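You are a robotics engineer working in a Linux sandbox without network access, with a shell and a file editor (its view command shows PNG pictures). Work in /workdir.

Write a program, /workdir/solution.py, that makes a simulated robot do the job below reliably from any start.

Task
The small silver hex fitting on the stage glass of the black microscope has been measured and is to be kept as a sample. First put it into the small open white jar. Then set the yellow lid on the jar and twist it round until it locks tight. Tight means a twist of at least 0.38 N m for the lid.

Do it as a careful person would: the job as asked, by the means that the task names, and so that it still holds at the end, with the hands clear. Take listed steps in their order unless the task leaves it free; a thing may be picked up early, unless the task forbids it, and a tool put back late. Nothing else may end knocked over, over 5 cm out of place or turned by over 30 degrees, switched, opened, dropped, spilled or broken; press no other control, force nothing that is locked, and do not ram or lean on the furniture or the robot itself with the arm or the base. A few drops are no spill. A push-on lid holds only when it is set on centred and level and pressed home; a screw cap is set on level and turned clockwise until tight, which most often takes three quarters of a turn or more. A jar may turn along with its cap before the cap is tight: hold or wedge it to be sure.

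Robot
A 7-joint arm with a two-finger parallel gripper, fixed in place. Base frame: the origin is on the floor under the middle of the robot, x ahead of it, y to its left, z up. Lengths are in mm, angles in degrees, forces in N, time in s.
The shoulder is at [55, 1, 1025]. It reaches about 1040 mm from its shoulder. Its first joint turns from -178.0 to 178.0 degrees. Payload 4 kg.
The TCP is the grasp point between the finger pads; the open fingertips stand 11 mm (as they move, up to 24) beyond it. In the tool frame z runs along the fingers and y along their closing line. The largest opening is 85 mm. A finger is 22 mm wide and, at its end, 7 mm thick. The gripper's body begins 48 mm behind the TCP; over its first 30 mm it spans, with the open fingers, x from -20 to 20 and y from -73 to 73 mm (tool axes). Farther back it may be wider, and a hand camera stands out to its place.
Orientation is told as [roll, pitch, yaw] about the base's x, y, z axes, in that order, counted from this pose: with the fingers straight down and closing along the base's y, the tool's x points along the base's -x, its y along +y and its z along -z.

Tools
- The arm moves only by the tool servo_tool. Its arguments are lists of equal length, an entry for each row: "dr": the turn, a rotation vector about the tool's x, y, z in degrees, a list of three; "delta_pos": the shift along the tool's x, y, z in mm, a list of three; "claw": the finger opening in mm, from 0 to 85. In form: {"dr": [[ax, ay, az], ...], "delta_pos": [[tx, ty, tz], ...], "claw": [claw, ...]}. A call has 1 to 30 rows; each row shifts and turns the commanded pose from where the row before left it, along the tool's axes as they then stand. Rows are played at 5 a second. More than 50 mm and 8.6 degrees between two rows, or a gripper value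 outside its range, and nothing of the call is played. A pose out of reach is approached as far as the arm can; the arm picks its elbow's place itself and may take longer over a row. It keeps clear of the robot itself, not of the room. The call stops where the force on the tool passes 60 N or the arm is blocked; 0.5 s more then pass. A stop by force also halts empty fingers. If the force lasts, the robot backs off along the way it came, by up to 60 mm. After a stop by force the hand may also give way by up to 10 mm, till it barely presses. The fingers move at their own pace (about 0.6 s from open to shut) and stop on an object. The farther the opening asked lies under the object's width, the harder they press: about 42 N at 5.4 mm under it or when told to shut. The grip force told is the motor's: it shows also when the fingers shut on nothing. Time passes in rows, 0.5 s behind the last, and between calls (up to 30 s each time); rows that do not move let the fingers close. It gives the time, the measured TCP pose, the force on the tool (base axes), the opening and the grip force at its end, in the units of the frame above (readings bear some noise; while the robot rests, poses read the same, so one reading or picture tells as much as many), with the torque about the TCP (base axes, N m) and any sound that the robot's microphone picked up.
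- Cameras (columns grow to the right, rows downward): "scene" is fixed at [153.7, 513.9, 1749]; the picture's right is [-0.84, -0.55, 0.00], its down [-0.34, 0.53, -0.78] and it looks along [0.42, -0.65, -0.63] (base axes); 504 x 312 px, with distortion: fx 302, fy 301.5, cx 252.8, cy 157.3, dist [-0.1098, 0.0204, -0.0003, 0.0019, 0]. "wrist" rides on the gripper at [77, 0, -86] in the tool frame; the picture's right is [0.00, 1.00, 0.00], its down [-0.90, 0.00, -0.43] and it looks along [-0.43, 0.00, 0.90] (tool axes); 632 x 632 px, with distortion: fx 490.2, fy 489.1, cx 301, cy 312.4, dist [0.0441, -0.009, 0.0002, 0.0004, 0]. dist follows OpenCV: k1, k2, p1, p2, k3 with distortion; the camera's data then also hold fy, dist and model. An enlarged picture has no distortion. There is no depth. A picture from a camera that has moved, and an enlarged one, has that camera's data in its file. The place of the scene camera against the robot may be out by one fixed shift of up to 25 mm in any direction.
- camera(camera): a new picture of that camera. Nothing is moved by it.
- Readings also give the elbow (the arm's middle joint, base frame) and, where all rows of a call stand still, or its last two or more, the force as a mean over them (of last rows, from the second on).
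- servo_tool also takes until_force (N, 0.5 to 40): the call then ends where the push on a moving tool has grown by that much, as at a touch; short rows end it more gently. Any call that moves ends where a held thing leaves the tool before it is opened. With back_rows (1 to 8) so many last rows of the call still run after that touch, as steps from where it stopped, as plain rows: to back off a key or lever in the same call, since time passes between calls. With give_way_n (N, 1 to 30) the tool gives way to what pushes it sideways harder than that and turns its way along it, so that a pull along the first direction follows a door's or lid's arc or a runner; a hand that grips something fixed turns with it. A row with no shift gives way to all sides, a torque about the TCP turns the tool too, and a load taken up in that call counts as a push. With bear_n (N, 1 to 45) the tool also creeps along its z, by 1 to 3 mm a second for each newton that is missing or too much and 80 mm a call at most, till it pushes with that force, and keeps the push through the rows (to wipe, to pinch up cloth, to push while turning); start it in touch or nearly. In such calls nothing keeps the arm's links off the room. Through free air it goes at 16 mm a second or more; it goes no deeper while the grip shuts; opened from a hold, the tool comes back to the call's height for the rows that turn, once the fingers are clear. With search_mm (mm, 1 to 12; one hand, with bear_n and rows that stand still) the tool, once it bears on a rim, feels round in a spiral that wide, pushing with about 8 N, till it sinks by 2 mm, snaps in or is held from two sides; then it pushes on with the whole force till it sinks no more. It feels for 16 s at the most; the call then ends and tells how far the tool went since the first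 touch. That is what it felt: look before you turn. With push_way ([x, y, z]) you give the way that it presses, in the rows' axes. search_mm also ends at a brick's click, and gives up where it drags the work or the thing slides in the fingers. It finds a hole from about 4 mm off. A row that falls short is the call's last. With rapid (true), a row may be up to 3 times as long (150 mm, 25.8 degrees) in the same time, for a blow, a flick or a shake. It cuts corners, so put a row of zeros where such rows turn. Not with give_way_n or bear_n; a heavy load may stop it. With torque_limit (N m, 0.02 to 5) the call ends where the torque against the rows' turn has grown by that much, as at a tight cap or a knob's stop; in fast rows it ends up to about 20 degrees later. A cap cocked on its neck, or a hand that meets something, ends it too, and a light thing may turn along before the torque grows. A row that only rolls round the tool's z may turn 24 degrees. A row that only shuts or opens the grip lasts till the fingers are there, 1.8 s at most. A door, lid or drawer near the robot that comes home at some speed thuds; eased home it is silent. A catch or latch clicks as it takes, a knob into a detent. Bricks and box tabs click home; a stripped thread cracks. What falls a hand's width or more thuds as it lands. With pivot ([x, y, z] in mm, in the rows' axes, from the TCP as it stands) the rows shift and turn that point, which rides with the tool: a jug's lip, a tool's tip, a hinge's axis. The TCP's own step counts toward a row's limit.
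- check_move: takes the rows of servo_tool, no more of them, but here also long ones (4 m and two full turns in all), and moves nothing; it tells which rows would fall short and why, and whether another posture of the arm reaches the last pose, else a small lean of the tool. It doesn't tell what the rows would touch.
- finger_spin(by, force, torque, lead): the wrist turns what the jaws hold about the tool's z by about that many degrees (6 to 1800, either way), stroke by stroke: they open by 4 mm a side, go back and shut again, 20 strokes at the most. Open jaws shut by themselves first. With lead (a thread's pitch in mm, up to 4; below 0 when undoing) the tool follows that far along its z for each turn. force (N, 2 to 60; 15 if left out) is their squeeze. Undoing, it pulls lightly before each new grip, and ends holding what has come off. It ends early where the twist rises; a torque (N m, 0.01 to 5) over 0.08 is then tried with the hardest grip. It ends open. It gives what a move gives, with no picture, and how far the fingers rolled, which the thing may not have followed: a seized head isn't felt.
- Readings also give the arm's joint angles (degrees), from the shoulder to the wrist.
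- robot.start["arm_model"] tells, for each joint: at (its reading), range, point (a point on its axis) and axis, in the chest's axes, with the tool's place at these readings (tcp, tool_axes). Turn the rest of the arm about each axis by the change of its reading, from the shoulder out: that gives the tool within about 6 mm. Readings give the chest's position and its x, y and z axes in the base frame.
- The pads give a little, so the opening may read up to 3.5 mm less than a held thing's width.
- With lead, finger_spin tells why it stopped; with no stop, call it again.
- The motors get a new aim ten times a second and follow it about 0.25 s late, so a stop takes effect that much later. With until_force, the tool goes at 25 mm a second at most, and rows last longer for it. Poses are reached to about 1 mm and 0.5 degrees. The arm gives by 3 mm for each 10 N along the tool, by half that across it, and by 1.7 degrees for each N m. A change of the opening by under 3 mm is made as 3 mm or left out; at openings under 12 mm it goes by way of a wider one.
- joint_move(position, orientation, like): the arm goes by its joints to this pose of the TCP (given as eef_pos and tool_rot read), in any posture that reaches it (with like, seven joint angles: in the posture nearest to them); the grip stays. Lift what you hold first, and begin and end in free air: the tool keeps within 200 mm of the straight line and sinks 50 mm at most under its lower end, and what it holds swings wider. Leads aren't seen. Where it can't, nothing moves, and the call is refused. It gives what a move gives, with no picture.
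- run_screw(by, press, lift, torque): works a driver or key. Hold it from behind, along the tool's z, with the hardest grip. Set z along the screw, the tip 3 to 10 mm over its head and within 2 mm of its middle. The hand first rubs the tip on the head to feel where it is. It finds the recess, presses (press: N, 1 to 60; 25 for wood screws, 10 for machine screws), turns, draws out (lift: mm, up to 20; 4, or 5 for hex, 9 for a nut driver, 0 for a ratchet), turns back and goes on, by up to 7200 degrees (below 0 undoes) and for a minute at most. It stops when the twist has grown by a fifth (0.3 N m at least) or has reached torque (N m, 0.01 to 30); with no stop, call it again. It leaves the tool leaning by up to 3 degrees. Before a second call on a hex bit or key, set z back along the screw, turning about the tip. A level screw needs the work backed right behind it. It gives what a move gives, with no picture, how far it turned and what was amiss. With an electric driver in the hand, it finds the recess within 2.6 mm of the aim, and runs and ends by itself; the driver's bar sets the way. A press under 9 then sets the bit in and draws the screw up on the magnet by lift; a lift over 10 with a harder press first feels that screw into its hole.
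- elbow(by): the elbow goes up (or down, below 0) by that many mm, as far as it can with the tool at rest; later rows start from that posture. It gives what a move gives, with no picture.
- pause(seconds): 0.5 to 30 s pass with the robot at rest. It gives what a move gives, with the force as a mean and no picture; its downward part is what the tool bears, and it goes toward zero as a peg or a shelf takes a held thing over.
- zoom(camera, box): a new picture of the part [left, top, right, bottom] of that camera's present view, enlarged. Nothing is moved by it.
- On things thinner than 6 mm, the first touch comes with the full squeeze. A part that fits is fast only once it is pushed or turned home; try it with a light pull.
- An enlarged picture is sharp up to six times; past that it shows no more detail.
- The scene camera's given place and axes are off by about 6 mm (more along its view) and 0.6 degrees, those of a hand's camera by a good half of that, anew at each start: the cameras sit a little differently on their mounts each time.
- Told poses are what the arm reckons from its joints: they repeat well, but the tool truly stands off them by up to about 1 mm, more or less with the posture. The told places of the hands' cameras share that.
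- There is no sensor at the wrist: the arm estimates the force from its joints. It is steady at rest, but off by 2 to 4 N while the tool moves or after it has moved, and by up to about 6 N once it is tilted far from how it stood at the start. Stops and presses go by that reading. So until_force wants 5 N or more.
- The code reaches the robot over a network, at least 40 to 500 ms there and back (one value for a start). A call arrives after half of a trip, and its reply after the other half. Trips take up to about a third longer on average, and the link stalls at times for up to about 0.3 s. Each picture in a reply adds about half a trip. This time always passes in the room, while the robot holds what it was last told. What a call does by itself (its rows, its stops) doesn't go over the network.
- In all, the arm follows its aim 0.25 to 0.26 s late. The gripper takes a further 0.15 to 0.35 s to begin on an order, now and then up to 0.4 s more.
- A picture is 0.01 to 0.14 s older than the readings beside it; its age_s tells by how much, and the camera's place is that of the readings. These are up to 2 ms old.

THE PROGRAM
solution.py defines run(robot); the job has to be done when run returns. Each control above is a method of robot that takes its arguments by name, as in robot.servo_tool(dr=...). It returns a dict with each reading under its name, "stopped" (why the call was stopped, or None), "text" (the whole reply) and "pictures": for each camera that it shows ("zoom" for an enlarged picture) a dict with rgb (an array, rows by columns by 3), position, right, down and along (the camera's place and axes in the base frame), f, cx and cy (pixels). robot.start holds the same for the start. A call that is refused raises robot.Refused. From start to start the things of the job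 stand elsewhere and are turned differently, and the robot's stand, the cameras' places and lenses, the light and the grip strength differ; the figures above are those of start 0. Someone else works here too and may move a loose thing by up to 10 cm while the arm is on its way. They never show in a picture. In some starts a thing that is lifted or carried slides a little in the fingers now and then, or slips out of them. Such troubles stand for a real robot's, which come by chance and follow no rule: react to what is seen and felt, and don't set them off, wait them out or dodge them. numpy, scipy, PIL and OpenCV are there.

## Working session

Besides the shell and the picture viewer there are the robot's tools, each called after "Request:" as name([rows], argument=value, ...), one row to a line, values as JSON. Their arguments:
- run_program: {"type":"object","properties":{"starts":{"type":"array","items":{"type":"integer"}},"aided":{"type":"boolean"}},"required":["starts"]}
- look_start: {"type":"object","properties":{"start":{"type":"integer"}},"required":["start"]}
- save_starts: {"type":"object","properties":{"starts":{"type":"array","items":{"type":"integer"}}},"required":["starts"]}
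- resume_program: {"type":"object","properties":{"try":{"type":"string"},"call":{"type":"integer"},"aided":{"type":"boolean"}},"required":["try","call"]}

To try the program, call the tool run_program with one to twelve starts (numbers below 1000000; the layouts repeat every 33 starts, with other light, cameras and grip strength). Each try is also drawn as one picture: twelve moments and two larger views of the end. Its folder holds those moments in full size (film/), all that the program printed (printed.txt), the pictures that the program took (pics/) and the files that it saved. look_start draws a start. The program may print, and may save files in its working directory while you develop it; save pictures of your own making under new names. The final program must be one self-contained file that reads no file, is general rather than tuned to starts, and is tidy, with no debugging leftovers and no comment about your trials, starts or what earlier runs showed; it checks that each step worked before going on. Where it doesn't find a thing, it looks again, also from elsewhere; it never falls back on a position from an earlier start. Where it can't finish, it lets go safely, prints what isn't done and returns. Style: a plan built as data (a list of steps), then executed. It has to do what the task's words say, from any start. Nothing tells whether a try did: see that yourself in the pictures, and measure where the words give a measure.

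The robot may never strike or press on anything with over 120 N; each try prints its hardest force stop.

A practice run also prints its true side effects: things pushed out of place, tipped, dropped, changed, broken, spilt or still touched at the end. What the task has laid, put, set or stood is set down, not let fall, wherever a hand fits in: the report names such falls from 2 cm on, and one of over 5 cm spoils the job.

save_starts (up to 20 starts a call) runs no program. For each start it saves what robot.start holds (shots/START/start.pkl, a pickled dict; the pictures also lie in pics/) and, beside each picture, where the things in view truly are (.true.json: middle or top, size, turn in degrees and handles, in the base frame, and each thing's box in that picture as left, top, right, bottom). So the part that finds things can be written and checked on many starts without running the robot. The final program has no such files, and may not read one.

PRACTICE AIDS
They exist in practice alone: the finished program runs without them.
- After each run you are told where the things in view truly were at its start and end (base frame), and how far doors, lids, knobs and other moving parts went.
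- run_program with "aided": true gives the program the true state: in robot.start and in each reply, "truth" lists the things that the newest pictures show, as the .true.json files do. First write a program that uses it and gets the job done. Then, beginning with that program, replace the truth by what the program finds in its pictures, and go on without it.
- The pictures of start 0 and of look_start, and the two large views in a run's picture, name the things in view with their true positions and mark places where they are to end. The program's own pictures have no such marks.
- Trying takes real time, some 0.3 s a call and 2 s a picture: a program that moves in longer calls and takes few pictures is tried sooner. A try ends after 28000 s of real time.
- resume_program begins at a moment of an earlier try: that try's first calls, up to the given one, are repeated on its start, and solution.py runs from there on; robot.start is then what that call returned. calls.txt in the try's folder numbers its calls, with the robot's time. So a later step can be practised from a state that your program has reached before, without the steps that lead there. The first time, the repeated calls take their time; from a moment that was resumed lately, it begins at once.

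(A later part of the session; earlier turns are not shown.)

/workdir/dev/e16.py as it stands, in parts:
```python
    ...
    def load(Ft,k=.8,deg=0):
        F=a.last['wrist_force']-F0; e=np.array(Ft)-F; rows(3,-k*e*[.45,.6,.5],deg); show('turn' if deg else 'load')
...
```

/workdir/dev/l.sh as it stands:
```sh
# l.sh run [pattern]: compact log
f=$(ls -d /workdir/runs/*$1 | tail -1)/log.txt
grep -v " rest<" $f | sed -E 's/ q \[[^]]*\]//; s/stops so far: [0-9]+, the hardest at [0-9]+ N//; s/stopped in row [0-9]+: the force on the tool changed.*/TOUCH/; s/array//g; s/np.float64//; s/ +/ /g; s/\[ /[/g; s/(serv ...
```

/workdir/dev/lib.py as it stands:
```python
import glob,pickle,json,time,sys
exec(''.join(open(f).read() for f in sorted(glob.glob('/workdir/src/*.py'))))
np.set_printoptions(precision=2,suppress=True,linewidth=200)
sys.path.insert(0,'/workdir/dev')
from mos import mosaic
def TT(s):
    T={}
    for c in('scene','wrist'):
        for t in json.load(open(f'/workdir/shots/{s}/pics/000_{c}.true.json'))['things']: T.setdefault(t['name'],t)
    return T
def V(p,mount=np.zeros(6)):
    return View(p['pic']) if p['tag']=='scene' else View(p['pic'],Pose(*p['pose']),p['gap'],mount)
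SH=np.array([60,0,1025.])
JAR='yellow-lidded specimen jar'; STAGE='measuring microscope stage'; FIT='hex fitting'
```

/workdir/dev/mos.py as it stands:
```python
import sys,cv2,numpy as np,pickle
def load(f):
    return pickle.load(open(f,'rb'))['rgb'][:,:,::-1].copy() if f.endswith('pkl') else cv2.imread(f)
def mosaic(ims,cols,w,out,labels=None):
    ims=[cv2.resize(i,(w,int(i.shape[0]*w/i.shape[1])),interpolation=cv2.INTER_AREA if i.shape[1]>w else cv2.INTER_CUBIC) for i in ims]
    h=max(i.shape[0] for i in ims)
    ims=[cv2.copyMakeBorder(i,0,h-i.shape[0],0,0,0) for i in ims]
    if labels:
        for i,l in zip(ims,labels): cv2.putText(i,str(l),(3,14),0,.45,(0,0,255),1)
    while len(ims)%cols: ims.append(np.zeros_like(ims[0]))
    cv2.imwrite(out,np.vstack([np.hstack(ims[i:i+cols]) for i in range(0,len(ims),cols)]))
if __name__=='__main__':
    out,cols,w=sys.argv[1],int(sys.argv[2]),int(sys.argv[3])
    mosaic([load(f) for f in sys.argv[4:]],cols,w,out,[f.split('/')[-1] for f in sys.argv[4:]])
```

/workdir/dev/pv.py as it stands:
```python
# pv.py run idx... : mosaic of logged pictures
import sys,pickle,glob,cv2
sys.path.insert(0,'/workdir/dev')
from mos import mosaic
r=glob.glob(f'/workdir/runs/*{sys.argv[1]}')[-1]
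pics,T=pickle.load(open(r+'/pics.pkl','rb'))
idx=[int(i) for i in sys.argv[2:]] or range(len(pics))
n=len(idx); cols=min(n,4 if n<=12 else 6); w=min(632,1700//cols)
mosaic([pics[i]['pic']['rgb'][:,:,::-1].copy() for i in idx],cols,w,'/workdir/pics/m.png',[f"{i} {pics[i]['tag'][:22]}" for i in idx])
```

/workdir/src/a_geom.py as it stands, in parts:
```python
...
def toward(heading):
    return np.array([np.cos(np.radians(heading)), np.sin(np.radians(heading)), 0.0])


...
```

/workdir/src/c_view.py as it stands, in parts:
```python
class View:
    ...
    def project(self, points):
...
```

```bash
cd /workdir; sh dev/l.sh 066_start12 "STEP|: |PIC" 200 | tail -32; python dev/pv.py 066_start12 28 29 31 34
```

```text
46 PIC 14 views<search_counter<survey_counter<action fit[705, 17, 1155]y160t0 jar[504, 276, 943]y-21t0 lid[500, 515, 921]y-90t0
50 PIC 15 views<search_counter<survey_counter<action fit[705, 17, 1155]y160t0 jar[504, 276, 943]y-21t0 lid[500, 515, 921]y-90t0
STEP make room round the jar call 50
55 PIC 16 take_jar<move_jar<make_room<action fit[705, 17, 1155]y160t0 jar[504, 276, 943]y-21t0 lid[500, 515, 921]y-90t0
58 PIC 17 take_jar<move_jar<make_room<action fit[705, 17, 1155]y160t0 jar[588, 297, 943]y-20t0 lid[500, 515, 921]y-90t0
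62 PIC 18 take_jar<move_jar<make_room<action fit[705, 17, 1155]y160t0 jar[588, 297, 943]y-20t0 lid[500, 515, 921]y-90t0
65 PIC 19 take_jar<move_jar<make_room<action fit[705, 17, 1155]y160t0 jar[588, 297, 943]y-20t0 lid[500, 515, 921]y-90t0
73 PIC 20 set_jar_down<move_jar<make_room<action fit[705, 17, 1155]y160t0 jar[491, 358, 943]y-1t0 lid[500, 515, 921]y-90t0
STEP put the fitting into the jar call 74
79 PIC 21 look_down_on_jar<bottle_fitting<action fit[705, 17, 1155]y160t0 jar[491, 358, 943]y-1t0 lid[500, 515, 921]y-90t0
84 PIC 22 views<find_fitting<take_fitting<bottle_fitting<action fit[705, 17, 1155]y160t0 jar[491, 358, 943]y-1t0
89 PIC 23 take_fitting<bottle_fitting<action fit[705, 17, 1155]y160t0 jar[491, 358, 943]y-1t0
94 PIC 24 take_fitting<bottle_fitting<action fit[705, 16, 1155]y160t0 jar[491, 358, 943]y-1t0
97 PIC 25 take_fitting<bottle_fitting<action fit[663, -10, 1174]y163t0 jar[491, 358, 943]y-1t0
98 t174 move<carry<bottle_fitting [525.6 5.1 1238.9] h58.7 t64.7 r0.1 F [-1.8 2.6 1.4] Tz -0.16 g 0.0 25.5 heard: thud stopped in row 5: the held thing left the tool; the commanded pose is now the mea
put the fitting into the jar: the arm did not get there (stopped in row 5: the held thing left the tool; the commanded pose is now the measured one)
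STEP put the fitting into the jar call 101
106 PIC 26 look_down_on_jar<bottle_fitting<action fit[510, 60, 926]y96t99 jar[491, 358, 943]y-1t0 lid[500, 515, 921]y-90t0
111 PIC 27 views<find_fitting<take_fitting<bottle_fitting<action fit[510, 60, 926]y96t99 jar[491, 358, 943]y-1t0
115 PIC 28 take_fitting<bottle_fitting<action fit[510, 60, 926]y96t99 jar[491, 358, 943]y-1t0
put the fitting into the jar: the fingers did not shut on the fitting
STEP put the fitting into the jar call 122
126 PIC 29 look_down_on_jar<bottle_fitting<action fit[510, 60, 926]y96t99 jar[491, 358, 943]y-1t0 lid[500, 515, 921]y-90t0
131 PIC 30 views<find_fitting<take_fitting<bottle_fitting<action fit[510, 60, 926]y96t99 jar[491, 358, 943]y-1t0
135 PIC 31 take_fitting<bottle_fitting<action fit[510, 60, 926]y96t99 jar[491, 358, 943]y-1t0
put the fitting into the jar: the fingers did not shut on the fitting
STEP put the fitting into the jar call 141
145 PIC 32 look_down_on_jar<bottle_fitting<action fit[510, 60, 926]y96t99 jar[491, 358, 943]y-1t0 lid[500, 515, 921]y-90t0
150 PIC 33 views<find_fitting<take_fitting<bottle_fitting<action fit[510, 60, 926]y96t99 jar[491, 358, 943]y-1t0
154 PIC 34 take_fitting<bottle_fitting<action fit[510, 60, 926]y96t99 jar[491, 358, 943]y-1t0
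put the fitting into the jar: the fingers did not shut on the fitting
Not done: put the fitting into the jar; set the lid on the jar; run the lid down its thread; wedge the jar; twist the lid tight; put the jar back.
```

View /workdir/pics/m.png

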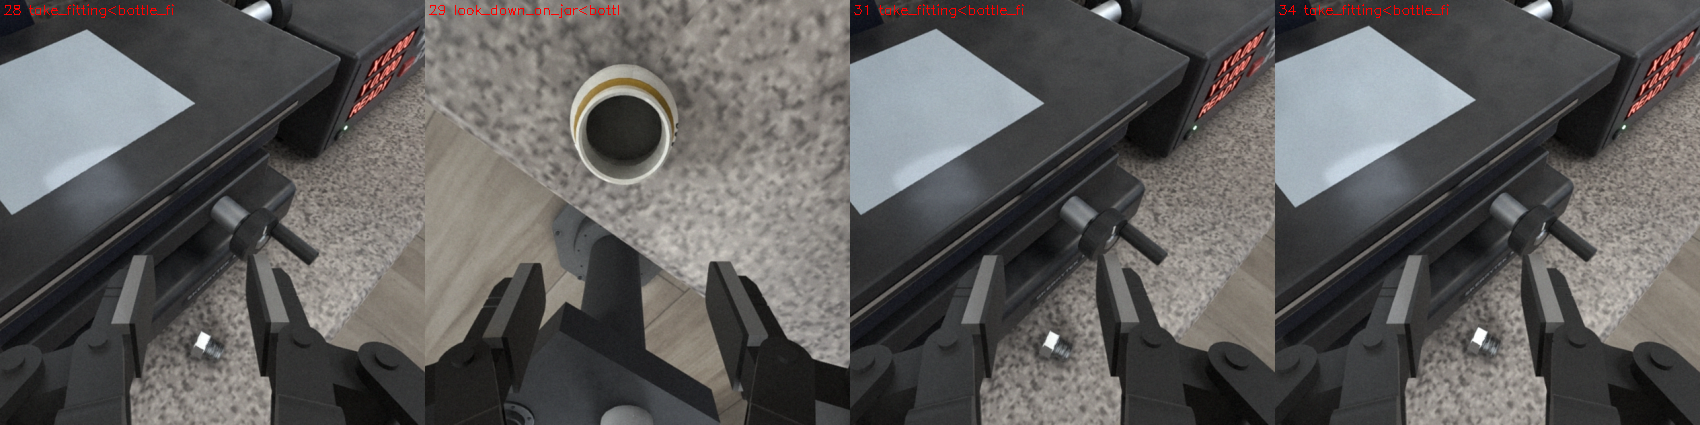

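```bash
cd /workdir; cat > dev/t2.py <<'E'
exec(open('/workdir/dev/lib.py').read())
pics,T=pickle.load(open('/workdir/runs/066_start12/pics.pkl','rb'))
print(T[FIT]); print(list(T))
p=pics[28]; v=V(p,p['mount']); c=np.array(T[FIT]['centre']); u=v.project(c).astype(int)
ims=[cv2.resize(p['pic']['rgb'][u[1]-50:u[1]+50,u[0]-50:u[0]+50,::-1],(400,400),interpolation=cv2.INTER_CUBIC)]
print(v.project(c+15*toward(96)),v.project(c+15*toward(186)),u)
for r in ['065_start0','065_start3','065_start4','065_start5','066_start1','066_start2','066_start7','066_start22','066_start3']:
    pics,T=pickle.load(open(f'/workdir/runs/{r}/pics.pkl','rb'))
    S=[p for p in pics if p['tag'].startswith('survey')]
    ims.append(S[0]['pic']['rgb'][:,:,::-1].copy())
mosaic(ims,5,340,'/workdir/pics/m.png',['']*len(ims))
E
python dev/t2.py
```

```text
{'name': 'hex fitting', 'centre': [510.0, 60.0, 926.0], 'size': [30.0, 26.0, 30.0], 'yaw': 96.0, 'tilt': 99, 'foot_top_z': [905.0, 948.0]}
['hex fitting', 'yellow-lidded specimen jar', 'measuring microscope front feed screw', 'measuring microscope stage', 'measuring microscope cross slide', 'measuring microscope lamp dial', 'measuring microscope head', 'fourth counter unit shallow drawer', 'measuring microscope focus screw', 'measuring microscope side feed screw', 'measuring microscope power button', 'measuring microscope zero button', 'lid', 'third counter unit shallow drawer', 'micrometer case', 'outside micrometer', 'instrument case', 'digital indicator head']
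[294.97 533.45] [324.49 530.8 ] [308 516]
```

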